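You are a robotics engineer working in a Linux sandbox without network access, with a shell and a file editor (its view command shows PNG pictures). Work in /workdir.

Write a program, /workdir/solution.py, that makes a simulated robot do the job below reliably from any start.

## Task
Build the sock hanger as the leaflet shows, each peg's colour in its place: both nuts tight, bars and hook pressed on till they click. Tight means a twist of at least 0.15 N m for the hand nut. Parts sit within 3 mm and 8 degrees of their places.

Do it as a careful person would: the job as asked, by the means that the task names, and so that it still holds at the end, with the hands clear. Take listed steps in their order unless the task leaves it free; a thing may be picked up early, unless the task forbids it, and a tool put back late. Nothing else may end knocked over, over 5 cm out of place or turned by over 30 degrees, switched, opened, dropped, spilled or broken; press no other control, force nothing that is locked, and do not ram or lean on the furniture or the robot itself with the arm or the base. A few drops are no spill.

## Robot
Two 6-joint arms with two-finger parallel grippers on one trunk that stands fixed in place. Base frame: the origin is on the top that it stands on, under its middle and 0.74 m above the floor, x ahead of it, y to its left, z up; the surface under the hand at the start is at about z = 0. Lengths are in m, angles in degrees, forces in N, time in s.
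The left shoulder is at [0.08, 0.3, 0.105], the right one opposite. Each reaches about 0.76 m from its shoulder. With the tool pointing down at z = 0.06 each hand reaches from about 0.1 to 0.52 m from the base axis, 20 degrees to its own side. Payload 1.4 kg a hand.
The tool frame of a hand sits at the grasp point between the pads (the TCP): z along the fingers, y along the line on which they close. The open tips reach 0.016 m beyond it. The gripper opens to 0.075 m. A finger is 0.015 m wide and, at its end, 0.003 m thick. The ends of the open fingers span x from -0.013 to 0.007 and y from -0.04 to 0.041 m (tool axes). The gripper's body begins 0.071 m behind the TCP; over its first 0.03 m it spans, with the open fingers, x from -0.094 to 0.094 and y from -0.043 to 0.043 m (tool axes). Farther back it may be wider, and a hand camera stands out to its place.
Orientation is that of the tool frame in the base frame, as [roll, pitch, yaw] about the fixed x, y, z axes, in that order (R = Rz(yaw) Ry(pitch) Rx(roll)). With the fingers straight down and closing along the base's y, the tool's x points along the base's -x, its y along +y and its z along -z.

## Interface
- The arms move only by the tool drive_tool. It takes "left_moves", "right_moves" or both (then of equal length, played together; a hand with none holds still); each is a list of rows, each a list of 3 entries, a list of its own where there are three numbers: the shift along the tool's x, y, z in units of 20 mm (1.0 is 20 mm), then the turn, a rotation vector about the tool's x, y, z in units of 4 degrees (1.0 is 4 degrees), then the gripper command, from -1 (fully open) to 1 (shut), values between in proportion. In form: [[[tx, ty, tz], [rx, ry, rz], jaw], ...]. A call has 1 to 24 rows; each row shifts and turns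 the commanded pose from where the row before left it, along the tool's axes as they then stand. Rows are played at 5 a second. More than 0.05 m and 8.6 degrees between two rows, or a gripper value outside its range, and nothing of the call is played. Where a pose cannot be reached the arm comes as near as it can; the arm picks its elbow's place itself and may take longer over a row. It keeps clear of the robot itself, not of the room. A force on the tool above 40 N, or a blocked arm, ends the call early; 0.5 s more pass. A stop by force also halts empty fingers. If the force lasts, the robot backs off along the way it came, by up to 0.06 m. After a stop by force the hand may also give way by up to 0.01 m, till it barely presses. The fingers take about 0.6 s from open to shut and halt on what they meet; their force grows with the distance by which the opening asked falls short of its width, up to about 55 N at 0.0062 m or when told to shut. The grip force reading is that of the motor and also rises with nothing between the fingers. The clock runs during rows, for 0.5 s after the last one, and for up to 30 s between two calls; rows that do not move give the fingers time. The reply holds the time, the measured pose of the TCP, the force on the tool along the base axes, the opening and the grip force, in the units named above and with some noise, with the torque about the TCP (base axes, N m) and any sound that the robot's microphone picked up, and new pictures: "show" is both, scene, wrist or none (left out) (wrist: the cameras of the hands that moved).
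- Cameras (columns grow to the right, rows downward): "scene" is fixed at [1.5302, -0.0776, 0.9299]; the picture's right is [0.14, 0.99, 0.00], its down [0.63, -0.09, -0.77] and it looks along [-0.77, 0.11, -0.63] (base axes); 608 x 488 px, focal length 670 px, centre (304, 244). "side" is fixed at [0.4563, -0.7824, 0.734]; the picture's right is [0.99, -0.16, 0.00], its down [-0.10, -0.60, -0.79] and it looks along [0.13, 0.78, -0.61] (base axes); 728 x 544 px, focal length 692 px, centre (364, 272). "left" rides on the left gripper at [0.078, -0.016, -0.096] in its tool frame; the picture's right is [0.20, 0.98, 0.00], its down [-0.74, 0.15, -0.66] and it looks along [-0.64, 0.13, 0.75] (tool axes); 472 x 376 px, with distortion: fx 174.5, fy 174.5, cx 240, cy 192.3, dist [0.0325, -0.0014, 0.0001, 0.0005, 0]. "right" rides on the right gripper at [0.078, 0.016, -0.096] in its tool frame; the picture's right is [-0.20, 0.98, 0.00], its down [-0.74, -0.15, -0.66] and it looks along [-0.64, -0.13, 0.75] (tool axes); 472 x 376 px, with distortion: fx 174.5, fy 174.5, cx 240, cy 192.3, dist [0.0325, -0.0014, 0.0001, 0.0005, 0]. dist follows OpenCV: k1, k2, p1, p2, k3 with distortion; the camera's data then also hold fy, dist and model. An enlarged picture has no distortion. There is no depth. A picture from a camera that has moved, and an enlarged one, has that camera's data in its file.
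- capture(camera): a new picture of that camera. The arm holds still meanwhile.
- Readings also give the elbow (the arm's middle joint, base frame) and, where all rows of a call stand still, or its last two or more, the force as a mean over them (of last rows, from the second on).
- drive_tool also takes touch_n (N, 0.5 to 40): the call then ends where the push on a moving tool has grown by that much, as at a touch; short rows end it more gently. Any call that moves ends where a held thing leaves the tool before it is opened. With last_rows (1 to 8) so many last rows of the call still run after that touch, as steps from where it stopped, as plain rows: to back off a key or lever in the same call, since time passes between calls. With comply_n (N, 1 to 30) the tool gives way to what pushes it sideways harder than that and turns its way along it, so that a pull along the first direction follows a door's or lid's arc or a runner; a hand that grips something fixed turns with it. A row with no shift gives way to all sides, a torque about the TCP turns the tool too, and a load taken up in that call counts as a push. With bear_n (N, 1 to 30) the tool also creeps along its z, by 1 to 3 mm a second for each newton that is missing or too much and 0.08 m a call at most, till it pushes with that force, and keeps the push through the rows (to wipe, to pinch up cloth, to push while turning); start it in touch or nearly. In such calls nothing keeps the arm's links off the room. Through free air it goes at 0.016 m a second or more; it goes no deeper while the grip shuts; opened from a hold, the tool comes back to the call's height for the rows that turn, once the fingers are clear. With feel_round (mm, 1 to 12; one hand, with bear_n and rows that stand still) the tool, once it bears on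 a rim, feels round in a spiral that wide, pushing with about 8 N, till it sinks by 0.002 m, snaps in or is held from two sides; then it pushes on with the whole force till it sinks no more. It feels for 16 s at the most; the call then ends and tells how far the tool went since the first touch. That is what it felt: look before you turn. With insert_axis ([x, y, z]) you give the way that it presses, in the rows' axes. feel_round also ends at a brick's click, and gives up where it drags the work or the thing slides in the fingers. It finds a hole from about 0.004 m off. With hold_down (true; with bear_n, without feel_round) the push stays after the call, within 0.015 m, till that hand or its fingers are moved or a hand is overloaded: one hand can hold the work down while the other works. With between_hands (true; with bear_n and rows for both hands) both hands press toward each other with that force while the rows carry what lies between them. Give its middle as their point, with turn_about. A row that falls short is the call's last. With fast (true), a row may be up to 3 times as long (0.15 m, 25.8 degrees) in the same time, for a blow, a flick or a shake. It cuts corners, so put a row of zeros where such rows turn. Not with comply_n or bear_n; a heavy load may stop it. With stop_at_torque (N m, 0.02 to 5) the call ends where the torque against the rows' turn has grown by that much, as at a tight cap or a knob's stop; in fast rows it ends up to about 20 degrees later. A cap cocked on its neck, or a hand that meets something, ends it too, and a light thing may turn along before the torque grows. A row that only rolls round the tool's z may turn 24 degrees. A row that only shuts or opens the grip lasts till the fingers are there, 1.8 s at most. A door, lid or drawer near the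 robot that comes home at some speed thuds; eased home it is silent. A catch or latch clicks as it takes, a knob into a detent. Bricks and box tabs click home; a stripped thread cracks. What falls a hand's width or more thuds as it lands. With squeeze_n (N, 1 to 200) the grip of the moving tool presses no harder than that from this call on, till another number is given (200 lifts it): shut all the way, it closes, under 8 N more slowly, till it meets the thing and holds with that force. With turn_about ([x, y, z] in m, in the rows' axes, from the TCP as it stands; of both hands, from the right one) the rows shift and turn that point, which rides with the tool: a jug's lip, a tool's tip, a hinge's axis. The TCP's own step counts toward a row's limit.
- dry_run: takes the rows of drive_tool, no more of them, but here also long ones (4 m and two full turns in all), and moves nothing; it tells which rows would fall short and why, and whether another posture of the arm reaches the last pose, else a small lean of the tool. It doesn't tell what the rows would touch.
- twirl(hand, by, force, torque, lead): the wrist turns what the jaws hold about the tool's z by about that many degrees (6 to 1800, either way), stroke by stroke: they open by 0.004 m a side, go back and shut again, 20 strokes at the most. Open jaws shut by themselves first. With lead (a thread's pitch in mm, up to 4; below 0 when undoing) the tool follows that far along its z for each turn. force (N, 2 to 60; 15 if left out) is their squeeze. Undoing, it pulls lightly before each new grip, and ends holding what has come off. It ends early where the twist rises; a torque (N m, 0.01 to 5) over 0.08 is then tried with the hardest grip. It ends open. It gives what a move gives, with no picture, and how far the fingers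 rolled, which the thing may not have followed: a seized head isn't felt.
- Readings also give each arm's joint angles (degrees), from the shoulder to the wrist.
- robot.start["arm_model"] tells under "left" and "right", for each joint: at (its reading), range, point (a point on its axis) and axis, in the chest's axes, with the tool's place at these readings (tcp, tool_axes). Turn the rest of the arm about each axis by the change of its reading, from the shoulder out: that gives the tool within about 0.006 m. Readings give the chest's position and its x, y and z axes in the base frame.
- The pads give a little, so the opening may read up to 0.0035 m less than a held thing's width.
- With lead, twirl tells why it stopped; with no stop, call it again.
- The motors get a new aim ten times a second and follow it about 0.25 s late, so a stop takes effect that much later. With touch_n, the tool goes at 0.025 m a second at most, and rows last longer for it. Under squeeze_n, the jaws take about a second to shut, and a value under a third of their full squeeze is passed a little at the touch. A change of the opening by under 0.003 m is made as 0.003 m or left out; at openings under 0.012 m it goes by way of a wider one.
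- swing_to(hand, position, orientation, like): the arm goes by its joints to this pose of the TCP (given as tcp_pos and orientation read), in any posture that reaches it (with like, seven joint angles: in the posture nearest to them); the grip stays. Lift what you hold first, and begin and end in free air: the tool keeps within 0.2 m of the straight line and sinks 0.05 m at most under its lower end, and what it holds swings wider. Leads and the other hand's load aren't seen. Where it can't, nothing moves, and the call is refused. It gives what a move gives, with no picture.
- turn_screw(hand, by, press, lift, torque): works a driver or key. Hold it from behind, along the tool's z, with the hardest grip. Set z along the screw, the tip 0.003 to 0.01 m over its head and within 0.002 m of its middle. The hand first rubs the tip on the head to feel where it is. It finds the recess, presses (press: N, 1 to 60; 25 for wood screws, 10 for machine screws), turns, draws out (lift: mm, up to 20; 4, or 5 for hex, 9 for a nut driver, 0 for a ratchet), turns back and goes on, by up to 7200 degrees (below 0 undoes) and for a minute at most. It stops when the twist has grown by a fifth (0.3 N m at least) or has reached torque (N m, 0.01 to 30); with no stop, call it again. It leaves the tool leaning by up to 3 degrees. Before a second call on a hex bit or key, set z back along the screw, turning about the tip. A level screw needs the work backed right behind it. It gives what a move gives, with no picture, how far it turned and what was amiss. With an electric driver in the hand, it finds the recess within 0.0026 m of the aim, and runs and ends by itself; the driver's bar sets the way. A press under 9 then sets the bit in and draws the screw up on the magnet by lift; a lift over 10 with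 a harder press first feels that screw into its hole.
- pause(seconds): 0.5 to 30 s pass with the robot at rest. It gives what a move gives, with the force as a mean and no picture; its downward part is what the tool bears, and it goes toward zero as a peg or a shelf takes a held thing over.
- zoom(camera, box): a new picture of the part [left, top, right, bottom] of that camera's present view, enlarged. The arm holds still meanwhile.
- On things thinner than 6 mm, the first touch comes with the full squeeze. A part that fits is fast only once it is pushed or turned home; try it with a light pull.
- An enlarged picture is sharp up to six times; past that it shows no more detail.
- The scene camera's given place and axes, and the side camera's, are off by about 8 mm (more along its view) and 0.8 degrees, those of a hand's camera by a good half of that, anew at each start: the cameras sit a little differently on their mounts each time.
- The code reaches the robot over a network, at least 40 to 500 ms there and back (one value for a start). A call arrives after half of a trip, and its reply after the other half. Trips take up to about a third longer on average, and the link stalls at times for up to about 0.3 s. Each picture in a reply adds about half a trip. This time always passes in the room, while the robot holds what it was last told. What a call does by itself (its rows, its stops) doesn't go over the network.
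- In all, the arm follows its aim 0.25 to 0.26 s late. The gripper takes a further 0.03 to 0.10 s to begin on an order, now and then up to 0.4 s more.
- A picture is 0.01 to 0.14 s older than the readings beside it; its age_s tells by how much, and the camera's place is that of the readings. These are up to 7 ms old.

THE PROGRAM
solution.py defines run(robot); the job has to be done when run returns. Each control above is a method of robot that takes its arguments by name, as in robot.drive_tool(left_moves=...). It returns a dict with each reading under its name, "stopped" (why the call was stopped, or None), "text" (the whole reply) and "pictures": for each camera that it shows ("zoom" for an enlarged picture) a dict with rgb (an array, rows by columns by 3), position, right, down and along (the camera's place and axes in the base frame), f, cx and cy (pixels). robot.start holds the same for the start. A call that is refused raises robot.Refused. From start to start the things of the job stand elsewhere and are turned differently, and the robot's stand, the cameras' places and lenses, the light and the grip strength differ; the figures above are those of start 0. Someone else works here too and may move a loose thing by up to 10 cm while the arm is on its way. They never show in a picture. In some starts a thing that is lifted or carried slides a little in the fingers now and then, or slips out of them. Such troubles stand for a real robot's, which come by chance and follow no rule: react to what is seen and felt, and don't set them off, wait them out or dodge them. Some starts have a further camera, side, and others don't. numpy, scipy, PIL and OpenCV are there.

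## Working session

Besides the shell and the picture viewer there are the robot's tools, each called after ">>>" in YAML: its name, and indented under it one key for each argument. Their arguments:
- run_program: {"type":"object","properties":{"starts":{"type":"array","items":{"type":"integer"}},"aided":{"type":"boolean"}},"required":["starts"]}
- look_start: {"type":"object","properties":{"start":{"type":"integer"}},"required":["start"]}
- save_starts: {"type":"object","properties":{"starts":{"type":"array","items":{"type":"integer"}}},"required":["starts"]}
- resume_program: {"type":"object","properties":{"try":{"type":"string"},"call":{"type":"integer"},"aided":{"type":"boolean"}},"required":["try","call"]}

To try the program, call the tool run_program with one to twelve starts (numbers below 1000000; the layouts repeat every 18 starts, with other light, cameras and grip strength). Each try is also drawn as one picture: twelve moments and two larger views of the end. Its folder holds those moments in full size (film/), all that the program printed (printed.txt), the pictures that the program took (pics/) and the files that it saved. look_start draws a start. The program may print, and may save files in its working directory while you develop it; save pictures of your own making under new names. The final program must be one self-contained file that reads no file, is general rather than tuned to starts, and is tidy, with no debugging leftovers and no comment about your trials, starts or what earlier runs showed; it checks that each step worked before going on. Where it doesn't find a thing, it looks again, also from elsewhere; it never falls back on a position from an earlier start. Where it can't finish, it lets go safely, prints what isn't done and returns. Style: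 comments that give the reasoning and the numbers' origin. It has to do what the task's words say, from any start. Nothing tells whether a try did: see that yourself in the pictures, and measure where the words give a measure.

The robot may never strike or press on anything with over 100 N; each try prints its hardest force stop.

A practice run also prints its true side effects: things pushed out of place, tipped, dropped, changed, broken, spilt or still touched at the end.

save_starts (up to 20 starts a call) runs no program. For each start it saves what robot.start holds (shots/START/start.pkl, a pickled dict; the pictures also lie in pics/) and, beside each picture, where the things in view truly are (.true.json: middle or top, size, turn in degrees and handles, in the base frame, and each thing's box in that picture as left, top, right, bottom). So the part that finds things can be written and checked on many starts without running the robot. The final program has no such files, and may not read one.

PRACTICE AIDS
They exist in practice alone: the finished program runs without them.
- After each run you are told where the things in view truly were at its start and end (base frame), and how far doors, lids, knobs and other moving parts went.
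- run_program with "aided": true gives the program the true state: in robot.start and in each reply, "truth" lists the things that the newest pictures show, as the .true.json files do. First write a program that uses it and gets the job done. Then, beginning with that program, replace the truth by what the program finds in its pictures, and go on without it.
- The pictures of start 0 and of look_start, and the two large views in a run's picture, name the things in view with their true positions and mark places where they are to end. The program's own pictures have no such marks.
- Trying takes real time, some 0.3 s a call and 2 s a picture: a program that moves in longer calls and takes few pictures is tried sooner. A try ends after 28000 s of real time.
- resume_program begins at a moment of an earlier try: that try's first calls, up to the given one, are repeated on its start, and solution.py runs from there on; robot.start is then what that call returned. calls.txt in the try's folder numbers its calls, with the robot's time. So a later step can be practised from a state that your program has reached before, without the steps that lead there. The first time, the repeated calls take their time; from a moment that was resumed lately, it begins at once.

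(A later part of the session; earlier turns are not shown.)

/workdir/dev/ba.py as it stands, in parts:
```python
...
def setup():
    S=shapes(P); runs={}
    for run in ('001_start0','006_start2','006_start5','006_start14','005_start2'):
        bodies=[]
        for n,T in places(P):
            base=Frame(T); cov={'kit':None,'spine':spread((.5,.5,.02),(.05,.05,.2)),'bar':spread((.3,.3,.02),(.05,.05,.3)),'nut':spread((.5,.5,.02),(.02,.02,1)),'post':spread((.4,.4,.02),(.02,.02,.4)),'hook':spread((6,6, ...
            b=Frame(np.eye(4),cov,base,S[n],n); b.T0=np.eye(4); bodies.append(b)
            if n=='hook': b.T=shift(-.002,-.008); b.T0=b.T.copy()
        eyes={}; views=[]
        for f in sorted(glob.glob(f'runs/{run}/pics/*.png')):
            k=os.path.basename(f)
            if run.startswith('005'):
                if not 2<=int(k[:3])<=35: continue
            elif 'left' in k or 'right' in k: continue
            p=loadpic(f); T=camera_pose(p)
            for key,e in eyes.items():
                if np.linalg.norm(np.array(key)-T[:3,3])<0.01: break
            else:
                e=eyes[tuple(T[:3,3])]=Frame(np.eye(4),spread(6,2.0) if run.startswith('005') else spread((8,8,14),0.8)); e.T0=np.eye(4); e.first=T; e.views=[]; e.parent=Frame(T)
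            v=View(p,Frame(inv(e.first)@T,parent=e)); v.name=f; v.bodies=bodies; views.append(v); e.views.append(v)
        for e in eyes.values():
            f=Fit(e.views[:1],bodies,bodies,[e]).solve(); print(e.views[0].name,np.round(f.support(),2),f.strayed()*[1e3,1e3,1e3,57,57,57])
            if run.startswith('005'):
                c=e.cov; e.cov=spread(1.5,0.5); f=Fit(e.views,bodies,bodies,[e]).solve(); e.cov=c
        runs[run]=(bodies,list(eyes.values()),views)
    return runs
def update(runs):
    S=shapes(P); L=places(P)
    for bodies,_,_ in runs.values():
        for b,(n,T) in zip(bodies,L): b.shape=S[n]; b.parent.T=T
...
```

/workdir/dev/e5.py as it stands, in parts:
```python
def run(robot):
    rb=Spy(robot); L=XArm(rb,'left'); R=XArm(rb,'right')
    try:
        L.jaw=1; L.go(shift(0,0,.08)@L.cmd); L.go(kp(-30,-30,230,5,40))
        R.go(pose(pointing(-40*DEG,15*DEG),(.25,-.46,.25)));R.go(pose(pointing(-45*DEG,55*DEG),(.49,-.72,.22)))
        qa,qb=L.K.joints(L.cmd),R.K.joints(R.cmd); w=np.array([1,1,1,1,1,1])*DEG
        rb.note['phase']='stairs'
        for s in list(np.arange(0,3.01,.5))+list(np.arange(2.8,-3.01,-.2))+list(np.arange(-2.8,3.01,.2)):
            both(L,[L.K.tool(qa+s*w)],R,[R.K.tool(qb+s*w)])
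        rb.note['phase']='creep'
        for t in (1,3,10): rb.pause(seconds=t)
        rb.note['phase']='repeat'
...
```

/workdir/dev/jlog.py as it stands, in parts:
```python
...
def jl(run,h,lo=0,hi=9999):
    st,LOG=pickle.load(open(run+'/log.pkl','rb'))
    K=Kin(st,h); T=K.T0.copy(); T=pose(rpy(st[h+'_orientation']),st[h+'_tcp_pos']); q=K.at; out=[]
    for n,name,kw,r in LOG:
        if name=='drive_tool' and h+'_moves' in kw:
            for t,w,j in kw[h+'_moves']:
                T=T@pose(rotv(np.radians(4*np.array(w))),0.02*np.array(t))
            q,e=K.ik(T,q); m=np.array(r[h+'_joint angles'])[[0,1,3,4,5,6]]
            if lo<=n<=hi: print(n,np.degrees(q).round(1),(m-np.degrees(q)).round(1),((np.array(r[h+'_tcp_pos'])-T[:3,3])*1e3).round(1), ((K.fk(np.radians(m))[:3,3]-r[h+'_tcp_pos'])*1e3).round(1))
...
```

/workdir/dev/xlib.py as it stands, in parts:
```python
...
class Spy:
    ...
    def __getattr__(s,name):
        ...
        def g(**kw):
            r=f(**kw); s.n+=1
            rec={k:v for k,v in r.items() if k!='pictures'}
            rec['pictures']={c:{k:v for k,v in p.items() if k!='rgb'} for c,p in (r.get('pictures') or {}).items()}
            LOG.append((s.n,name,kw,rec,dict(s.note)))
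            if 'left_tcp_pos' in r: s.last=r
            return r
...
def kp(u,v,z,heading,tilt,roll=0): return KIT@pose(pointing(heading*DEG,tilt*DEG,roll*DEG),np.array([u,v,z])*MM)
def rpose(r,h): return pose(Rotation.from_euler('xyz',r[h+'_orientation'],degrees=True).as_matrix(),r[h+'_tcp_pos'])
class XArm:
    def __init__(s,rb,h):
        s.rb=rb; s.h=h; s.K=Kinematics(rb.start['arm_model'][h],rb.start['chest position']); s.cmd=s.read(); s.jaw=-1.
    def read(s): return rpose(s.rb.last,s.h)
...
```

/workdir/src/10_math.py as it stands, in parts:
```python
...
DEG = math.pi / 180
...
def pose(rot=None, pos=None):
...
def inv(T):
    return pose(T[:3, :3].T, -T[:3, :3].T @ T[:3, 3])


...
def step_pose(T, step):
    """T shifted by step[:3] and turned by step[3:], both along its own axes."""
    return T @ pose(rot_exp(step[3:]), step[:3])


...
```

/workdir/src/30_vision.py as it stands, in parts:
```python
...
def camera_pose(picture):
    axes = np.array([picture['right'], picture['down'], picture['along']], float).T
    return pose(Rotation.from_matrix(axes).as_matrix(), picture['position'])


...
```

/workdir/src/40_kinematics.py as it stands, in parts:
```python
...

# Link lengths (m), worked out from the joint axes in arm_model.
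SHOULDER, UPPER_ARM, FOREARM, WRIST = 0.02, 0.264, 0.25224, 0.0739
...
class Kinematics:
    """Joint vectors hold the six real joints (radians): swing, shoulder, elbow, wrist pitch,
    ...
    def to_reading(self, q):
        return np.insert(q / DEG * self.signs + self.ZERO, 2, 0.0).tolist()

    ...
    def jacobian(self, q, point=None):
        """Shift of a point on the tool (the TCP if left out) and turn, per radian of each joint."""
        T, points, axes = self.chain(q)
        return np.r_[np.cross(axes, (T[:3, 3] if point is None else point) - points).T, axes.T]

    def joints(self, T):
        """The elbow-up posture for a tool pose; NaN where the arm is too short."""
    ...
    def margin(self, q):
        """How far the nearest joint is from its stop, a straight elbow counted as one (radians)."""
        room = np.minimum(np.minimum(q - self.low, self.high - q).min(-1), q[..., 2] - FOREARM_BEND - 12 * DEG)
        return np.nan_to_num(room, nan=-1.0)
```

```bash
cd /workdir && cat > dev/mock.py <<'EOF'
"""Kinematic stand-in for the robot: catches Python errors and joint limits before a real run."""
import pickle,sys,os,numpy as np
src=open('solution.py').read(); G={}; exec(compile(src,'solution.py','exec'),G); globals().update({k:v for k,v in G.items() if not k.startswith('__')})
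class Mock:
    class Refused(Exception): pass
    def __init__(s,n=1):
        s.start=pickle.load(open(f'shots/{n}/start.pkl','rb')); s.t=0; s.n=0; s.pics=0
        s.T={h:pose(Rotation.from_euler('xyz',s.start[h+'_orientation'],degrees=True).as_matrix(),s.start[h+'_tcp_pos']) for h in ('left','right')}
        s.K={h:Kinematics(s.start['arm_model'][h],s.start['chest position']) for h in s.T}
        s.mount={h:inv(s.T[h])@camera_pose(s.start['pictures'][h]) for h in s.T} if 'camera_pose' in G else None
    def reply(s,show=()):
        r={k:v for k,v in s.start.items() if k not in('pictures','arm_model')}; r['time']=s.t; s.n+=1; r['pictures']={}
        for h,T in s.T.items():
            r[h+'_tcp_pos']=T[:3,3].tolist(); r[h+'_orientation']=Rotation.from_matrix(T[:3,:3]).as_euler('xyz',degrees=True).tolist(); r[h+'_joint angles']=s.K[h].to_reading(s.K[h].joints(T))
        for c in show:
            p=dict(s.start['pictures'][c]); s.pics+=1
            if c in s.T and s.mount:
                E=s.T[c]@s.mount[c]; p.update(position=E[:3,3],right=E[:3,0],down=E[:3,1],along=E[:3,2])
            r['pictures'][c]=p
        return r
    def drive_tool(s,left_moves=None,right_moves=None,show=None,**kw):
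        for h,rows in (('left',left_moves),('right',right_moves)):
            if rows is None: continue
            assert 1<=len(rows)<=24
            k=3 if kw.get('fast') else 1
            for t,w,j in rows:
                assert np.linalg.norm(t)*.02<=.05*k and np.linalg.norm(w)*4<=8.6*k and -1<=j<=1,(t,w,j)
                s.T[h]=step_pose(s.T[h],np.r_[np.array(t)*.02,np.array(w)*4*DEG]); assert s.K[h].margin(s.K[h].joints(s.T[h]))>-.2
            n=len(rows)
        s.t+=.2*n+.5; return s.reply([h for h,m in (('left',left_moves),('right',right_moves)) if m] if show=='wrist' else ())
    def swing_to(s,hand,position,orientation,like=None):
        s.T[hand]=pose(Rotation.from_euler('xyz',orientation,degrees=True).as_matrix(),position); s.t+=2; return s.reply()
    def pause(s,seconds): s.t+=seconds; return s.reply()
    def capture(s,camera): return s.reply([camera])
    def zoom(s,camera,box):
        r=s.reply([camera]); r['pictures']={'zoom':r['pictures'][camera]}; return r
m=Mock(int(sys.argv[1]) if len(sys.argv)>1 else 1); os.chdir('/tmp'); run(m); print('mock ok: calls',m.n,'pictures',m.pics,'time',m.t)
EOF
sed -i 's/L.go(shift(0,0,.08)@L.cmd)/L.go(pose(pointing(0,20*DEG),(.42,.29,.21)))/' dev/e5.py && cat src/10_math.py src/40_kinematics.py dev/xlib.py dev/e5.py > solution.py && python3 dev/mock.py | tail -3
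```

```text
Traceback (most recent call last):
  File "/workdir/dev/mock.py", line 37, in <module>
    m=Mock(int(sys.argv[1]) if len(sys.argv)>1 else 1); os.chdir('/tmp'); run(m); print('mock ok: calls',m.n,'pictures',m.pics,'time',m.t)
                                                                          ~~~^^^
  File "solution.py", line 236, in run
    R.go(pose(pointing(-40*DEG,15*DEG),(.25,-.46,.25)));R.go(pose(pointing(-45*DEG,55*DEG),(.49,-.72,.22)))
    ~~~~^^^^^^^^^^^^^^^^^^^^^^^^^^^^^^^^^^^^^^^^^^^^^^^
  File "solution.py", line 220, in go
    def go(s,T,step=.03,turn=6,n=0,hold=0,**kw): return s.play(s.line(T,step,turn,n)+[T]*hold,**kw)
                                                        ~~~~~~^^^^^^^^^^^^^^^^^^^^^^^^^^^^^^^^^^^^^
  File "solution.py", line 218, in play
    r=s.rb.drive_tool(**{s.h+'_moves':s.rows(Ts[i:i+24])},**kw)
                                      ~~~~~~^^^^^^^^^^^^
  File "solution.py", line 209, in rows
    assert s.K.margin(s.K.joints(T))>0,(s.h,s.K.joints(T)/DEG)
           ^^^^^^^^^^^^^^^^^^^^^^^^^^^
AssertionError: ('right', array([-36.97,  -2.63,  80.46,  89.17,   0.04,  -1.97]))
```

```bash
cd /workdir && sed -i 's/pointing(-40\*DEG,15\*DEG),(.25,-.46,.25)/pointing(-38*DEG,28*DEG),(.30,-.48,.24)/' dev/e5.py && cat src/10_math.py src/40_kinematics.py dev/xlib.py dev/e5.py > solution.py && python3 dev/mock.py | tail -1
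```

```text
Traceback (most recent call last):
  File "/workdir/dev/mock.py", line 37, in <module>
    m=Mock(int(sys.argv[1]) if len(sys.argv)>1 else 1); os.chdir('/tmp'); run(m); print('mock ok: calls',m.n,'pictures',m.pics,'time',m.t)
                                                                          ~~~^^^
  File "solution.py", line 246, in run
    both(L,[L.K.tool(qa+s*w) for s in S],R,[R.K.tool(qb+s*w) for s in S])
    ~~~~^^^^^^^^^^^^^^^^^^^^^^^^^^^^^^^^^^^^^^^^^^^^^^^^^^^^^^^^^^^^^^^^^
  File "solution.py", line 224, in both
    def both(A,TA,B,TB,**kw): return A.rb.drive_tool(**{A.h+'_moves':A.rows(TA),B.h+'_moves':B.rows(TB)},**kw)
                                     ~~~~~~~~~~~~~~~^^^^^^^^^^^^^^^^^^^^^^^^^^^^^^^^^^^^^^^^^^^^^^^^^^^^^^^^^^
  File "solution.py", line 189, in g
    r=f(**kw); s.n+=1
  File "/workdir/dev/mock.py", line 27, in drive_tool
    assert np.linalg.norm(t)*.02<=.05*k and np.linalg.norm(w)*4<=8.6*k and -1<=j<=1,(t,w,j)
           ^^^^^^^^^^^^^^^^^^^^^^^^^^^^^^^^^^^^^^^^^^^^^^^^^^^^^^^^^^^^^^^^^^^^^^^^
AssertionError: ([2.0557281512431747, 0.9543242181331901, 1.4066903984086203], [0.48619605836099133, 2.168725359750156, -0.020449490278276805], 1.0)
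```

```bash
cd /workdir && sed -i 's/for s in S\],R,\[R.K.tool(qb+s\*w) for s in S\])/for s in S],R,[R.K.tool(qb+s*w) for s in S],fast=True)/' dev/e5.py && cat src/10_math.py src/40_kinematics.py dev/xlib.py dev/e5.py > solution.py && python3 dev/mock.py | tail -1
```

```text
mock ok: calls 132 pictures 0 time 169.49999999999986
```

>>> run_program:
  starts: [2,5]

```text
start 2: the program ran to its end; ended at 179 s after 123 calls; force stops 0; side effects: none; picture: runs/008_start2/film.png
truly, at the start (base frame, m): hanging peg middle [0.387, 0.187, 0.055], turned 135.0 degrees; hanging peg middle [0.29, 0.089, 0.055], turned 135.0 degrees; hanging peg middle [0.324, 0.185, 0.055], turned 135.0 degrees; hanging peg middle [0.42, 0.219, 0.055], turned 135.0 degrees; hanging peg middle [0.322, 0.122, 0.055], turned 135.0 degrees; hanging peg middle [0.356, 0.218, 0.055], turned 135.0 degrees; hanging peg middle [0.259, 0.12, 0.055], turned 135.0 degrees; hanging peg middle [0.355, 0.154, 0.055], turned 135.0 degrees; hanging peg middle [0.389, 0.25, 0.055], turned 135.0 degrees; hanging peg middle [0.291, 0.153, 0.055], turned 135.0 degrees; hanger post middle [0.318, 0.269, 0.038], turned -135.0 degrees; cross bar middle [0.761, -0.252, 0.027], turned 135.0 degrees; cross bar middle [0.732, -0.223, 0.027], turned 135.0 degrees; cross bar middle [0.703, -0.194, 0.027], turned 135.0 degrees; cross bar middle [0.674, -0.165, 0.027], turned 135.0 degrees; hand nut middle [0.608, 0.042, 0.019], turned 135.0 degrees
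truly, at the end (base frame, m): hanging peg middle [0.388, 0.187, 0.055], turned 135.0 degrees; hanging peg middle [0.29, 0.089, 0.055], turned 135.0 degrees; hanging peg middle [0.324, 0.185, 0.055], turned 135.0 degrees; hanging peg middle [0.42, 0.219, 0.055], turned 135.0 degrees; hanging peg middle [0.323, 0.122, 0.055], turned 135.0 degrees; hanging peg middle [0.356, 0.218, 0.055], turned 135.0 degrees; hanging peg middle [0.259, 0.12, 0.055], turned 135.0 degrees; hanging peg middle [0.355, 0.154, 0.055], turned 135.0 degrees; hanging peg middle [0.389, 0.25, 0.055], turned 135.0 degrees; hanging peg middle [0.291, 0.153, 0.055], turned 135.0 degrees; hanger post middle [0.318, 0.269, 0.038], turned -135.0 degrees; cross bar middle [0.761, -0.252, 0.027], turned 135.0 degrees; cross bar middle [0.732, -0.223, 0.027], turned 135.0 degrees; cross bar middle [0.703, -0.194, 0.027], turned 135.0 degrees; cross bar middle [0.674, -0.165, 0.027], turned 135.0 degrees; hand nut middle [0.608, 0.042, 0.019], turned 135.0 degrees
6.1, 138.8]
left_wrist_force: [-0.5, 0.4, 6.6]
left_mean force: [0.0, 0.65, 6.85]
left_wrist_torque: [0.1, 0.13, -0.03]
left_grip_width: 0.0
left_grasp_force: 36.9
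left_joint angles: [41.0, 34.0, 0.0, 85.9, 24.0, 89.9, -0.1]
left_elbow: [0.187, 0.1898, 0.3238]
right_tcp_pos: [0.4903, -0.7199, 0.2172]
right_orientation: [-179.8, 54.9, 135.1]
right_wrist_force: [1.2, -0.1, 0.1]
right_mean force: [0.15, -0.35, -0.08]
right_wrist_torque: [-0.02, -0.01, 0.0]
right_grip_width: 0.075
right_grasp_force: 0.0
right_joint angles: [-44.1, 41.1, 0.0, 42.3, 41.7, 90.8, 0.4]
right_elbow: [0.1991, -0.435, 0.3041]
left joints allow a turn about the tool's z of: [120.0, -120.0]
chest position: [-0.0, -0.0, 0.1051]
chest axes: [[1.0, 0.0, 0.0001], [0.0, 1.0, 0.0], [-0.0001, 0.0, 1.0]]
time: 161.3
left_tcp_pos: [0.4472, -0.0385, 0.0322]
left_orientation: [-179.9, 36.8, 138.8]
left_wrist_force: [-3.6, 3.9, 15.7]
left_mean force: [-2.87, 2.73, 14.14]
left_wrist_torque: [0.19, 0.19, 0.0]
left_grip_width: 0.0
left_grasp_force: 37.1
left_joint angles: [41.1, 33.3, 0.0, 87.8, 22.1, 89.9, -0.1]
left_elbow: [0.184, 0.1921, 0.326]
right_tcp_pos: [0.4903, -0.7198, 0.2175]
right_orientation: [-179.8, 54.9, 135.1]
right_wrist_force: [0.1, -0.3, 0.3]
right_mean force: [0.25, -0.29, 0.04]
right_wrist_torque: [-0.01, -0.04, -0.01]
right_grip_width: 0.075
right_grasp_force: 0.0
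right_joint angles: [-44.1, 41.1, 0.0, 42.3, 41.7, 90.8, 0.4]
right_elbow: [0.1991, -0.435, 0.3041]
left joints allow a turn about the tool's z of: [120.0, -120.0]
chest position: [-0.0, -0.0, 0.1051]
chest axes: [[1.0, 0.0, 0.0002], [0.0, 1.0, 0.0], [-0.0002, 0.0, 1.0]]
time: 173.4
left_tcp_pos: [0.4439, -0.0355, 0.0262]
left_orientation: [-179.9, 37.7, 138.9]
left_wrist_force: [-11.9, 10.6, 28.7]
left_mean force: [-7.39, 6.48, 22.06]
left_wrist_torque: [0.25, 0.3, -0.01]
left_grip_width: 0.0
left_grasp_force: 37.6
left_joint angles: [41.1, 32.1, 0.0, 91.4, 18.8, 89.9, 0.0]
left_elbow: [0.181, 0.1949, 0.3289]
right_tcp_pos: [0.4903, -0.7197, 0.2177]
right_orientation: [-179.8, 54.9, 135.1]
right_wrist_force: [0.4, 1.1, 0.5]
right_mean force: [0.19, -0.29, -0.07]
right_wrist_torque: [-0.04, -0.01, -0.01]
right_grip_width: 0.075
right_grasp_force: 0.1
right_joint angles: [-44.1, 41.1, 0.0, 42.3, 41.7, 90.8, 0.5]
right_elbow: [0.1991, -0.435, 0.3041]
left joints allow a turn about the tool's z of: [120.0, -120.0]
chest position: [-0.0, -0.0, 0.1051]
chest axes: [[1.0, 0.0, 0.0004], [0.0, 1.0, 0.0], [-0.0004, 0.0, 1.0]]

start 5: the program ran to its end; ended at 182 s after 132 calls; force stops 1, the hardest at 42 N; side effects: none; picture: runs/008_start5/film.png
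truly, at the start (base frame, m): hanging peg middle [0.387, 0.187, 0.055], turned 135.0 degrees; hanging peg middle [0.29, 0.089, 0.055], turned 135.0 degrees; hanging peg middle [0.324, 0.185, 0.055], turned 135.0 degrees; hanging peg middle [0.42, 0.219, 0.055], turned 135.0 degrees; hanging peg middle [0.322, 0.122, 0.055], turned 135.0 degrees; hanging peg middle [0.356, 0.218, 0.055], turned 135.0 degrees; hanging peg middle [0.259, 0.12, 0.055], turned 135.0 degrees; hanging peg middle [0.355, 0.154, 0.055], turned 135.0 degrees; hanging peg middle [0.389, 0.25, 0.055], turned 135.0 degrees; hanging peg middle [0.291, 0.153, 0.055], turned 135.0 degrees; hanger post middle [0.318, 0.269, 0.038], turned -135.0 degrees; cross bar middle [0.761, -0.252, 0.027], turned 135.0 degrees; cross bar middle [0.732, -0.223, 0.027], turned 135.0 degrees; cross bar middle [0.703, -0.194, 0.027], turned 135.0 degrees; cross bar middle [0.674, -0.165, 0.027], turned 135.0 degrees; hand nut middle [0.608, 0.042, 0.019], turned 135.0 degrees
truly, at the end (base frame, m): hanging peg middle [0.388, 0.187, 0.055], turned 135.0 degrees; hanging peg middle [0.29, 0.089, 0.055], turned 135.0 degrees; hanging peg middle [0.324, 0.185, 0.055], turned 135.0 degrees; hanging peg middle [0.42, 0.219, 0.055], turned 135.0 degrees; hanging peg middle [0.323, 0.122, 0.055], turned 135.0 degrees; hanging peg middle [0.356, 0.218, 0.055], turned 135.0 degrees; hanging peg middle [0.259, 0.12, 0.055], turned 135.0 degrees; hanging peg middle [0.355, 0.154, 0.055], turned 135.0 degrees; hanging peg middle [0.389, 0.25, 0.055], turned 135.0 degrees; hanging peg middle [0.291, 0.153, 0.055], turned 135.0 degrees; hanger post middle [0.318, 0.269, 0.038], turned -135.0 degrees; cross bar middle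 [0.761, -0.252, 0.027], turned 135.0 degrees; cross bar middle [0.732, -0.223, 0.027], turned 135.0 degrees; cross bar middle [0.703, -0.194, 0.027], turned 135.0 degrees; cross bar middle [0.674, -0.165, 0.027], turned 135.0 degrees; hand nut middle [0.608, 0.042, 0.019], turned 135.0 degrees
7]
left_wrist_torque: [0.03, 0.05, -0.01]
left_grip_width: 0.0
left_grasp_force: 0.1
left_joint angles: [41.1, 30.3, 0.0, 87.2, 24.6, 89.9, -0.1]
left_elbow: [0.1749, 0.199, 0.333]
right_tcp_pos: [0.4913, -0.719, 0.2164]
right_orientation: [179.7, 54.7, 134.9]
right_wrist_force: [1.0, -0.8, 0.2]
right_mean force: [0.09, -0.04, 0.09]
right_wrist_torque: [0.0, 0.0, 0.02]
right_grip_width: 0.0751
right_grasp_force: 0.1
right_joint angles: [-44.1, 41.2, 0.0, 42.3, 41.8, 90.5, 0.6]
right_elbow: [0.199, -0.4351, 0.3041]
left joints allow a turn about the tool's z of: [120.0, -120.0]
chest position: [0.0, 0.0, 0.105]
chest axes: [[1.0, 0.0, 0.0], [0.0, 1.0, 0.0], [0.0, 0.0, 1.0]]
stops so far: 1, the hardest at 42 N
time: 164.5
left_tcp_pos: [0.4472, -0.0373, 0.0341]
left_orientation: [180.0, 37.1, 139.0]
left_wrist_force: [-3.8, 3.0, 16.3]
left_mean force: [-2.77, 2.28, 14.12]
left_wrist_torque: [0.18, 0.26, -0.01]
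left_grip_width: 0.0
left_grasp_force: 0.0
left_joint angles: [41.1, 32.6, 0.0, 88.4, 21.8, 90.1, 0.0]
left_elbow: [0.182, 0.1931, 0.3269]
right_tcp_pos: [0.4912, -0.719, 0.2164]
right_orientation: [179.7, 54.7, 134.9]
right_wrist_force: [0.3, -0.3, -0.2]
right_mean force: [0.14, -0.04, -0.08]
right_wrist_torque: [-0.01, 0.0, 0.01]
right_grip_width: 0.0751
right_grasp_force: 0.1
right_joint angles: [-44.1, 41.2, 0.0, 42.3, 41.8, 90.5, 0.6]
right_elbow: [0.199, -0.4351, 0.3041]
left joints allow a turn about the tool's z of: [120.0, -120.0]
chest position: [0.0, 0.0, 0.105]
chest axes: [[1.0, 0.0, 0.0002], [0.0, 1.0, 0.0], [-0.0002, 0.0, 1.0]]
stops so far: 1, the hardest at 42 N
time: 176.2
left_tcp_pos: [0.4464, -0.0369, 0.0267]
left_orientation: [-180.0, 37.7, 139.0]
left_wrist_force: [-12.4, 9.8, 27.8]
left_mean force: [-7.53, 6.21, 22.62]
left_wrist_torque: [0.34, 0.38, 0.0]
left_grip_width: 0.0
left_grasp_force: 0.0
left_joint angles: [41.1, 32.7, 0.0, 90.5, 19.1, 90.1, 0.1]
left_elbow: [0.182, 0.1929, 0.3269]
right_tcp_pos: [0.4912, -0.719, 0.2164]
right_orientation: [179.7, 54.7, 134.9]
right_wrist_force: [-0.5, -0.5, 0.1]
right_mean force: [0.02, 0.03, 0.07]
right_wrist_torque: [0.0, 0.04, 0.03]
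right_grip_width: 0.0751
right_grasp_force: 0.0
right_joint angles: [-44.1, 41.2, 0.0, 42.3, 41.8, 90.5, 0.6]
right_elbow: [0.199, -0.4351, 0.3041]
left joints allow a turn about the tool's z of: [120.0, -120.0]
chest position: [0.0, 0.0, 0.105]
chest axes: [[1.0, 0.0, 0.0004], [0.0, 1.0, 0.0], [-0.0004, 0.0, 1.0]]
stops so far: 1, the hardest at 42 N
```

```bash
cd /workdir && cat > dev/an5.py <<'EOF'
import sys; exec(open('src/10_math.py').read()+open('src/40_kinematics.py').read()+open('dev/xlib.py').read())
run,h,phases=sys.argv[1],sys.argv[2],sys.argv[3].split(','); every=int(sys.argv[4]) if len(sys.argv)>4 else 1
st,LOG=pickle.load(open(run+'/log.pkl','rb')); K=Kinematics(st['arm_model'][h],st['chest position']); q0=None
f=lambda v,d=2:' '.join(f'{x:6.{d}f}' for x in v)
for n,name,kw,r,note in LOG:
    if h not in note: continue
    qc=K.joints(note[h]); T=rpose(r,h); q=K.joints(T)
    if not any(note.get('phase','').startswith(p) for p in phases): q0=qc; continue
    if n%every: continue
    F=np.array(r.get(h+'_mean force',r[h+'_wrist_force'])); tau=K.jacobian(q).T@np.r_[F,r[h+'_wrist_torque']]
    print(n,note['phase'][:6],name[:5],f((qc-q0)[:1]/DEG,1) if note['phase']=='stairs' else f([note[h][2,3]*1e3],0),'| cmd-q',f((qc-q)/DEG),'| mm',f((T-note[h])[:3,3]*1e3,1),'| F',f(F,1),'| tau',f(-tau[:4],2),r['stopped'] or '')
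EOF
python3 dev/an5.py runs/008_start2 left stairs 2 | cut -c1-150; python3 dev/an5.py runs/008_start2 left creep,repeat,dither,swing,press,bear; ls -la --time-style=full-iso runs/008_start2 runs/008_start5 | cut -c24-
```

```text
6 stairs drive    0.5 | cmd-q   0.23   1.38  -1.55   0.96   0.39   0.41 | mm   -2.2    0.1    4.7 | F   -5.2    3.5   -3.6 | tau   0.09  -0.93  -1.73 
8 stairs drive    1.5 | cmd-q   0.25   1.05  -1.07   0.73   0.31   0.25 | mm   -1.8   -0.6    4.1 | F   -3.6    1.8   -1.6 | tau   0.23  -0.36  -0.95 
10 stairs drive    2.5 | cmd-q   0.04   0.82  -1.01   0.35   0.12   0.21 | mm   -1.7    1.0    1.9 | F    4.8   -2.9    2.4 | tau  -0.20   0.57   1.35
12 stairs drive    2.8 | cmd-q  -0.03   0.65  -0.19  -0.13   0.24   0.07 | mm   -1.0    1.8    4.2 | F   -1.0    0.7   -0.1 | tau  -0.03   0.06  -0.18
14 stairs drive    2.4 | cmd-q  -0.17   0.27  -0.22  -0.20  -0.15  -0.32 | mm   -0.6    2.0    0.7 | F    5.4   -3.2    3.3 | tau  -0.21   1.00   1.76
16 stairs drive    2.0 | cmd-q  -0.42  -0.01  -1.35   0.23  -0.37  -0.24 | mm    0.1    3.4   -7.3 | F    4.6   -3.1    2.1 | tau  -0.06   0.47   1.28
18 stairs drive    1.6 | cmd-q  -0.48  -0.71   1.34  -0.82  -0.58  -0.39 | mm    2.1    2.0    0.2 | F    6.6   -4.4    4.5 | tau  -0.09   1.32   2.22
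20 stairs drive    1.2 | cmd-q  -0.29  -0.65   0.39  -0.49  -0.55  -0.36 | mm    0.7    1.0   -4.1 | F    0.7    0.8   -0.3 | tau  -0.55  -0.13  -0.06
22 stairs drive    0.8 | cmd-q  -0.31  -0.46  -0.74   0.01  -0.39  -0.41 | mm    0.8    1.9   -8.2 | F    7.6   -5.2    5.4 | tau  -0.12   1.59   2.66
24 stairs drive    0.4 | cmd-q  -0.45  -0.64  -0.72  -0.00  -0.42  -0.31 | mm    1.8    2.5   -9.7 | F    6.0   -3.5    5.0 | tau  -0.32   1.67   2.33
26 stairs drive    0.0 | cmd-q  -0.29  -0.74  -0.73   0.03  -0.61  -0.29 | mm    1.0    0.6  -10.6 | F   -4.1    3.7   -4.6 | tau  -0.24  -1.58  -2.01
28 stairs drive   -0.4 | cmd-q  -0.29  -0.83  -0.53   0.26  -0.37  -0.23 | mm    2.6    0.2   -9.8 | F    5.2   -3.4    2.6 | tau  -0.15   0.50   1.41
30 stairs drive   -0.8 | cmd-q  -0.40  -0.71  -0.27  -0.00  -0.64  -0.36 | mm    2.2    0.8   -7.8 | F    1.8   -0.9    0.0 | tau  -0.20  -0.25   0.18
32 stairs drive   -1.2 | cmd-q  -0.40  -0.76  -0.47  -0.03  -0.25  -0.35 | mm    2.8    1.8   -9.5 | F    8.1   -5.2    5.4 | tau  -0.31   1.32   2.54
34 stairs drive   -1.6 | cmd-q  -0.49  -0.21  -1.11   0.47  -0.55  -0.33 | mm    2.6    1.9   -7.5 | F   -2.0    2.6   -2.8 | tau  -0.35  -0.90  -1.17
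36 stairs drive   -2.0 | cmd-q  -0.39  -0.45   0.18  -0.07  -0.41  -0.19 | mm    2.5    1.3   -3.0 | F    5.6   -3.9    5.8 | tau  -0.20   1.74   2.35
38 stairs drive   -2.4 | cmd-q  -0.17  -0.79   0.80  -0.54  -0.17  -0.14 | mm    1.6    0.1   -3.4 | F   -1.0    0.7   -0.8 | tau   0.05  -0.19  -0.34
40 stairs drive   -2.8 | cmd-q  -0.34  -1.38   1.81  -1.17  -0.34  -0.30 | mm    2.7    0.7   -3.9 | F    0.3    1.4    0.1 | tau  -0.62   0.16   0.00
42 stairs drive   -2.8 | cmd-q  -0.07  -0.52  -0.86   0.34  -0.28  -0.06 | mm    1.4   -1.3   -9.0 | F    4.3   -3.8    3.0 | tau   0.19   0.53   1.35
44 stairs drive   -2.4 | cmd-q   0.04  -0.20   0.62  -0.66  -0.03   0.28 | mm   -1.3    0.1    0.4 | F   -5.5    3.7   -4.2 | tau   0.28  -0.95  -1.78
46 stairs drive   -2.0 | cmd-q   0.08   0.20   0.27  -0.40   0.12   0.15 | mm   -1.6    0.7    2.4 | F    4.1   -4.4    4.4 | tau   0.45   1.12   1.77
48 stairs drive   -1.6 | cmd-q   0.22   0.32   0.40  -0.25   0.44   0.14 | mm   -1.5    0.1    4.6 | F   -6.1    4.8   -4.8 | tau  -0.03  -1.08  -2.06
50 stairs drive   -1.2 | cmd-q   0.12   0.21   0.66  -0.12   0.05   0.30 | mm   -0.9   -0.8    5.6 | F    4.1   -4.0    3.4 | tau   0.30   0.76   1.48
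52 stairs drive   -0.8 | cmd-q   0.19  -0.09   1.37  -0.54   0.19   0.36 | mm   -0.9   -1.2    6.3 | F    3.8   -3.0    3.7 | tau   0.01   1.06   1.54
54 stairs drive   -0.4 | cmd-q   0.28  -0.40   2.14  -1.20   0.36   0.41 | mm   -1.5   -1.1    6.6 | F   -4.8    3.6   -4.5 | tau  -0.01  -1.34  -1.92
56 stairs drive    0.0 | cmd-q   0.13  -0.19   0.37  -0.07   0.30   0.26 | mm    0.3   -0.8    0.4 | F    0.0   -0.6    2.2 | tau   0.21   1.00   0.73
58 stairs drive    0.4 | cmd-q   0.28   0.29  -1.52   1.02   0.42   0.40 | mm   -0.4   -1.6   -4.4 | F   -4.1    3.0   -3.9 | tau   0.01  -1.27  -1.74
60 stairs drive    0.8 | cmd-q   0.29  -0.12   0.69  -0.49   0.57   0.38 | mm   -1.1   -0.7    2.0 | F   -3.9    2.6   -3.1 | tau   0.06  -0.97  -1.46
62 stairs drive    1.2 | cmd-q   0.15  -0.09   0.82  -0.60   0.38  -0.03 | mm   -0.7    0.2    2.9 | F   -4.5    2.5   -2.8 | tau   0.29  -0.81  -1.43
64 stairs drive    1.6 | cmd-q   0.14   0.46  -0.04   0.27   0.25   0.08 | mm   -0.3   -0.6    4.2 | F    0.7   -0.7    0.7 | tau   0.06   0.23   0.32
66 stairs drive    2.0 | cmd-q   0.23   0.43   0.35   0.27   0.38   0.10 | mm    0.3   -1.4    6.1 | F   -1.3    0.5   -1.4 | tau   0.16  -0.51  -0.57
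68 stairs drive    2.4 | cmd-q   0.27   0.22   0.36   0.03   0.43   0.27 | mm   -0.3   -1.4    3.9 | F   -7.7    3.8   -6.1 | tau   0.68  -2.17  -2.94
70 stairs drive    2.8 | cmd-q   0.26   0.28   0.27   0.12   0.56   0.17 | mm    0.1   -1.0    4.0 | F    1.2   -1.6    1.6 | tau   0.26   0.55   0.68
72 creep pause    182 | cmd-q   0.26   0.46   0.13   0.13   0.40   0.17 | mm   -0.6   -1.1    4.8 | F   -2.6    1.0   -1.4 | tau   0.27  -0.43  -0.76  -0.72 
73 creep pause    182 | cmd-q   0.25   0.45   0.16   0.12   0.39   0.15 | mm   -0.5   -1.0    4.8 | F   -2.5    1.2   -1.2 | tau   0.18  -0.36  -0.73  -0.74 
74 creep pause    182 | cmd-q   0.19   0.43   0.16   0.13   0.32   0.18 | mm   -0.3   -0.8    4.7 | F   -2.2    1.0   -1.0 | tau   0.19  -0.30  -0.62  -0.63 
75 repeat drive    230 | cmd-q  -0.45  -1.15   0.57  -0.46  -0.69  -0.47 | mm    2.7    1.0   -7.5 | F   -5.3    3.8   -3.5 | tau   0.12  -0.85  -1.66  -1.69 
76 repeat drive    230 | cmd-q  -0.09  -0.99   0.06  -0.29  -0.29  -0.12 | mm    0.9   -0.6   -8.8 | F   -3.6    3.3   -4.4 | tau  -0.22  -1.58  -1.90  -1.51 
77 repeat drive    230 | cmd-q  -0.28  -0.98  -0.22  -0.25  -0.68  -0.13 | mm    1.0    0.1  -10.2 | F    2.4   -0.7   -0.2 | tau  -0.36  -0.32   0.21   0.53 
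78 repeat drive    230 | cmd-q   0.32   0.13   0.61  -0.12   0.38   0.27 | mm   -1.1   -1.7    4.5 | F   -6.5    4.6   -5.5 | tau   0.08  -1.62  -2.47  -2.28 
79 repeat drive    230 | cmd-q   0.17   1.22  -1.57   0.97   0.35   0.24 | mm   -1.7    0.3    3.2 | F   -5.7    4.2   -5.4 | tau  -0.01  -1.72  -2.44  -2.12 
80 repeat drive    230 | cmd-q  -0.34  -0.88   0.14  -0.38  -0.49  -0.24 | mm    1.6    1.1   -7.6 | F    7.3   -4.8    4.3 | tau  -0.17   1.06   2.21   2.32 
81 repeat drive    230 | cmd-q  -0.38  -1.31   0.28  -0.72  -0.66  -0.53 | mm    1.5    1.2  -11.1 | F   -1.7    2.0   -2.6 | tau  -0.26  -0.97  -1.09  -0.82 
82 dither drive    230 | cmd-q   0.02  -0.79   1.89  -1.30  -0.05   0.16 | mm   -0.5   -0.2    1.6 | F    1.4   -0.9    1.7 | tau  -0.05   0.58   0.66   0.51 
83 dither drive    230 | cmd-q  -0.12  -0.19   0.45  -0.17  -0.19   0.14 | mm    0.6    0.1    0.7 | F   -0.7    0.2   -0.6 | tau   0.12  -0.19  -0.24  -0.20 
84 dither drive    230 | cmd-q  -0.11  -0.75   1.61  -1.26   0.05  -0.10 | mm    0.2    1.3    0.4 | F    5.3   -4.0    4.4 | tau   0.01   1.26   1.96   1.85 
85 dither drive    230 | cmd-q  -0.21  -1.03   2.08  -1.25  -0.19  -0.25 | mm    1.5    0.8    0.7 | F   -5.7    4.6   -4.8 | tau  -0.15  -1.45  -2.22  -2.11 
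86 swing swing    200 | cmd-q  -0.20  -1.41   1.15  -1.14  -0.51  -0.39 | mm    0.9    0.0   -7.3 | F    5.7   -3.5    3.2 | tau  -0.47   0.87   1.92   1.67 
87 swing swing    200 | cmd-q  -0.18  -1.52   1.29  -1.28  -0.50  -0.38 | mm    0.8   -0.1   -7.6 | F    4.6   -2.9    2.3 | tau  -0.33   0.63   1.53   1.40 
88 swing drive    200 | cmd-q  -0.18  -1.52   1.29  -1.28  -0.50  -0.38 | mm    0.8   -0.1   -7.6 | F    4.1   -3.1    2.2 | tau  -0.06   0.65   1.50   1.36 
89 press drive    150 | cmd-q  -0.51   0.60   1.38  -0.88  -0.30  -0.41 | mm    2.8    2.9   12.0 | F   -1.1    1.7    1.8 | tau  -0.29   1.02   0.33  -0.21 
90 press drive     50 | cmd-q  -0.11   0.86   0.90  -0.66  -0.18  -0.25 | mm    2.3   -1.1   11.7 | F    1.4   -1.0    1.8 | tau  -0.07   0.93   1.06   0.53 
91 press drive     40 | cmd-q  -0.09   0.76   0.60  -0.66  -0.17  -0.23 | mm    1.2   -0.4    9.0 | F   -0.3    0.7    1.7 | tau  -0.19   0.72   0.32  -0.05 
92 press drive     30 | cmd-q  -0.06   0.86   0.43  -0.59  -0.15  -0.21 | mm    0.9   -0.4    8.9 | F    0.3    0.1    1.3 | tau  -0.12   0.59   0.44   0.13 
93 press drive     20 | cmd-q  -0.11   1.10   1.14  -1.44  -0.23  -0.17 | mm    1.7   -0.8   13.7 | F   -1.0    1.0    7.7 | tau  -0.06   3.68   2.23   0.47 
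94 press drive     10 | cmd-q  -0.05   1.86   2.12  -3.08  -0.15  -0.21 | mm    1.6   -1.1   23.1 | F   -0.2    1.0   10.9 | tau  -0.26   5.12   3.34   0.77 
95 press drive      0 | cmd-q  -0.11   3.03   2.25  -3.88  -0.22  -0.17 | mm    1.6   -0.8   32.4 | F   -2.1    2.3   14.4 | tau  -0.20   6.66   3.87   0.63 
96 press drive    -10 | cmd-q  -0.14   4.18   2.46  -4.84  -0.24  -0.19 | mm    1.6   -0.5   41.7 | F   -5.2    4.9   17.2 | tau  -0.15   7.67   3.61   0.01 
97 press drive    -20 | cmd-q  -0.07   5.41   2.61  -5.82  -0.20  -0.13 | mm    1.1   -0.8   51.2 | F   -6.7    5.2   20.7 | tau   0.29   9.22   4.40   0.09 
98 press drive    -30 | cmd-q  -0.04   6.37   3.29  -7.46  -0.18  -0.11 | mm    0.9   -0.9   60.4 | F   -9.5    8.7   24.0 | tau  -0.12  10.51   4.21  -0.53 
99 press drive    -40 | cmd-q  -0.02   7.59   3.46  -8.54  -0.17  -0.10 | mm    0.8   -1.0   69.7 | F  -11.0    9.6   27.6 | tau   0.00  12.07   4.89  -0.54 
100 press drive    -50 | cmd-q  -0.04   8.38   3.36  -9.34  -0.18  -0.11 | mm    0.4   -0.5   74.3 | F  -12.5   10.6   29.4 | tau   0.09  12.69   4.85  -0.74 
101 press drive    -60 | cmd-q  -0.07   9.61   3.60 -10.71  -0.20  -0.13 | mm    0.4   -0.2   83.6 | F  -14.3   12.5   33.1 | tau  -0.04  14.25   5.30  -0.91 
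102 press drive     50 | cmd-q  -0.18   0.18  -0.61   0.43  -0.26  -0.23 | mm   -0.2    1.5   -1.4 | F   -0.9   -0.3   -1.8 | tau   0.42  -0.82  -0.67  -0.20 
103 bear5 drive     25 | cmd-q  -0.08   0.49   1.15  -0.54  -0.21  -0.15 | mm    3.5   -2.7   10.2 | F    1.3   -0.3    1.4 | tau  -0.27   0.69   0.75   0.33 
104 bear5 drive     25 | cmd-q  -0.08   0.38   0.90  -0.19  -0.26  -0.23 | mm    3.4   -2.8    8.4 | F    0.0    0.7    6.8 | tau  -0.22   3.20   2.10   0.47 
105 bear5 pause     25 | cmd-q  -0.08   0.38   0.90  -0.19  -0.26  -0.23 | mm    3.4   -2.8    8.4 | F    0.2    1.0    7.5 | tau  -0.38   3.51   2.29   0.51 
106 bear5 drive     25 | cmd-q  -0.08   0.38   0.90  -0.19  -0.26  -0.23 | mm    3.4   -2.8    8.4 | F    0.1    0.6    7.0 | tau  -0.28   3.27   2.16   0.49 
107 bear5 drive    100 | cmd-q  -0.06  -1.87  -2.37   2.85  -0.15  -0.22 | mm    0.6   -0.1  -25.7 | F    0.7    0.5   -1.9 | tau  -0.39  -0.84  -0.52  -0.05 
108 bear5 drive    150 | cmd-q  -0.07  -0.70  -3.19   2.99  -0.31  -0.30 | mm    1.2   -1.1  -20.3 | F   -1.0    1.5   -2.1 | tau  -0.20  -0.92  -1.00  -0.52 
109 bear5 swing    150 | cmd-q  -0.07  -0.63  -0.77   0.70  -0.25  -0.23 | mm    0.6   -0.4   -8.9 | F   -1.4    0.5   -2.7 | tau   0.30  -1.21  -1.13  -0.51 
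110 bear15 drive     25 | cmd-q   0.05   0.61   0.72  -0.33  -0.19  -0.12 | mm    1.8   -2.8    9.0 | F    0.4   -1.1    1.1 | tau   0.34   0.55   0.61   0.27 
111 bear15 drive     25 | cmd-q   0.08   1.14  -0.91   1.57  -0.17  -0.10 | mm    1.4   -2.7    7.2 | F   -2.9    2.7   14.1 | tau  -0.09   6.43   3.51   0.40 
112 bear15 pause     25 | cmd-q   0.08   1.14  -0.91   1.57  -0.17  -0.10 | mm    1.4   -2.7    7.2 | F   -3.7    3.5   15.4 | tau  -0.11   6.95   3.60   0.28 
113 bear15 drive     25 | cmd-q   0.08   1.14  -0.91   1.57  -0.17  -0.10 | mm    1.4   -2.7    7.2 | F   -3.7    3.3   15.2 | tau   0.01   6.87   3.57   0.29 
114 bear15 drive    100 | cmd-q  -0.01  -1.52  -6.88   7.49  -0.22  -0.18 | mm   -1.4    0.7  -42.0 | F   -0.5    1.6   -1.8 | tau  -0.43  -0.91  -0.97  -0.46 
115 bear15 drive    150 | cmd-q  -0.04  -0.28  -9.57   8.65  -0.23  -0.20 | mm    0.1   -0.3  -45.9 | F    0.0    0.8   -1.7 | tau  -0.28  -0.75  -0.62  -0.19 
116 bear15 swing    150 | cmd-q  -0.06  -0.17  -0.73   0.80  -0.25  -0.22 | mm    0.7   -0.6   -4.5 | F   -1.2    2.3   -1.0 | tau  -0.48  -0.30  -0.70  -0.55 
117 bear30 drive     25 | cmd-q   0.04   1.57   0.12  -0.49  -0.19  -0.13 | mm    0.0   -1.1   13.3 | F    0.9    0.0    1.4 | tau  -0.25   0.68   0.63   0.25 
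118 bear30 drive     25 | cmd-q   0.08   2.27  -4.56   4.99  -0.11  -0.02 | mm   -1.9    0.3    1.2 | F   -7.4    6.5   22.1 | tau   0.00   9.64   4.35  -0.05 
119 bear30 pause     25 | cmd-q   0.09   2.27  -4.61   5.04  -0.11  -0.01 | mm   -2.0    0.3    1.0 | F  -12.1   10.5   27.5 | tau   0.02  11.78   4.33  -0.83 
120 bear30 drive     25 | cmd-q   0.09   2.27  -4.61   5.04  -0.11  -0.01 | mm   -2.0    0.3    1.0 | F  -12.2   10.4   27.7 | tau   0.10  11.86   4.39  -0.80 
121 bear30 drive    100 | cmd-q   0.11  -0.32 -13.95  15.07  -0.26  -0.08 | mm   -5.2    2.4  -61.2 | F   -4.6    5.0   -0.2 | tau  -0.37  -0.52  -2.01  -1.49 
122 bear30 drive    150 | cmd-q   0.05   0.79 -18.99  17.11  -0.34  -0.21 | mm   -5.4    3.0  -79.8 | F   -1.1    1.1   -2.2 | tau  -0.03  -1.06  -1.11  -0.50 
123 bear30 swing    150 | cmd-q  -0.14   0.68  -0.49   0.31  -0.39  -0.27 | mm   -0.5    0.8    3.4 | F   -6.1    5.0   -3.7 | tau   0.13  -1.31  -2.57  -2.01 


nt    4096 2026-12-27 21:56:16.081740505 +0000 .
nt    4096 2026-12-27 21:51:37.525730324 +0000 ..
nt    2597 1970-01-01 00:00:00.000000000 +0000 calls.txt
nt    4096 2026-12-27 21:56:16.069740505 +0000 film
nt 1400949 1970-01-01 00:00:00.000000000 +0000 film.png
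nt  325939 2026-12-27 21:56:08.286450795 +0000 log.pkl
nt    4096 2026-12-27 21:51:36.099583409 +0000 pics
nt    2580 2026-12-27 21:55:51.063070032 +0000 printed.txt
nt   10894 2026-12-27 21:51:35.540409892 +0000 solution.py



nt    4096 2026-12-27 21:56:05.445740116 +0000 .
nt    4096 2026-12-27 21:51:37.525730324 +0000 ..
nt    2803 1970-01-01 00:00:00.000000000 +0000 calls.txt
nt    4096 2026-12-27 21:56:05.429740116 +0000 film
nt 1334373 1970-01-01 00:00:00.000000000 +0000 film.png
nt  350336 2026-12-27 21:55:57.744506914 +0000 log.pkl
nt    4096 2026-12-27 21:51:38.094969980 +0000 pics
nt    2661 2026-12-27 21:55:41.580860877 +0000 printed.txt
nt   10894 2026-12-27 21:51:37.531732764 +0000 solution.py
```

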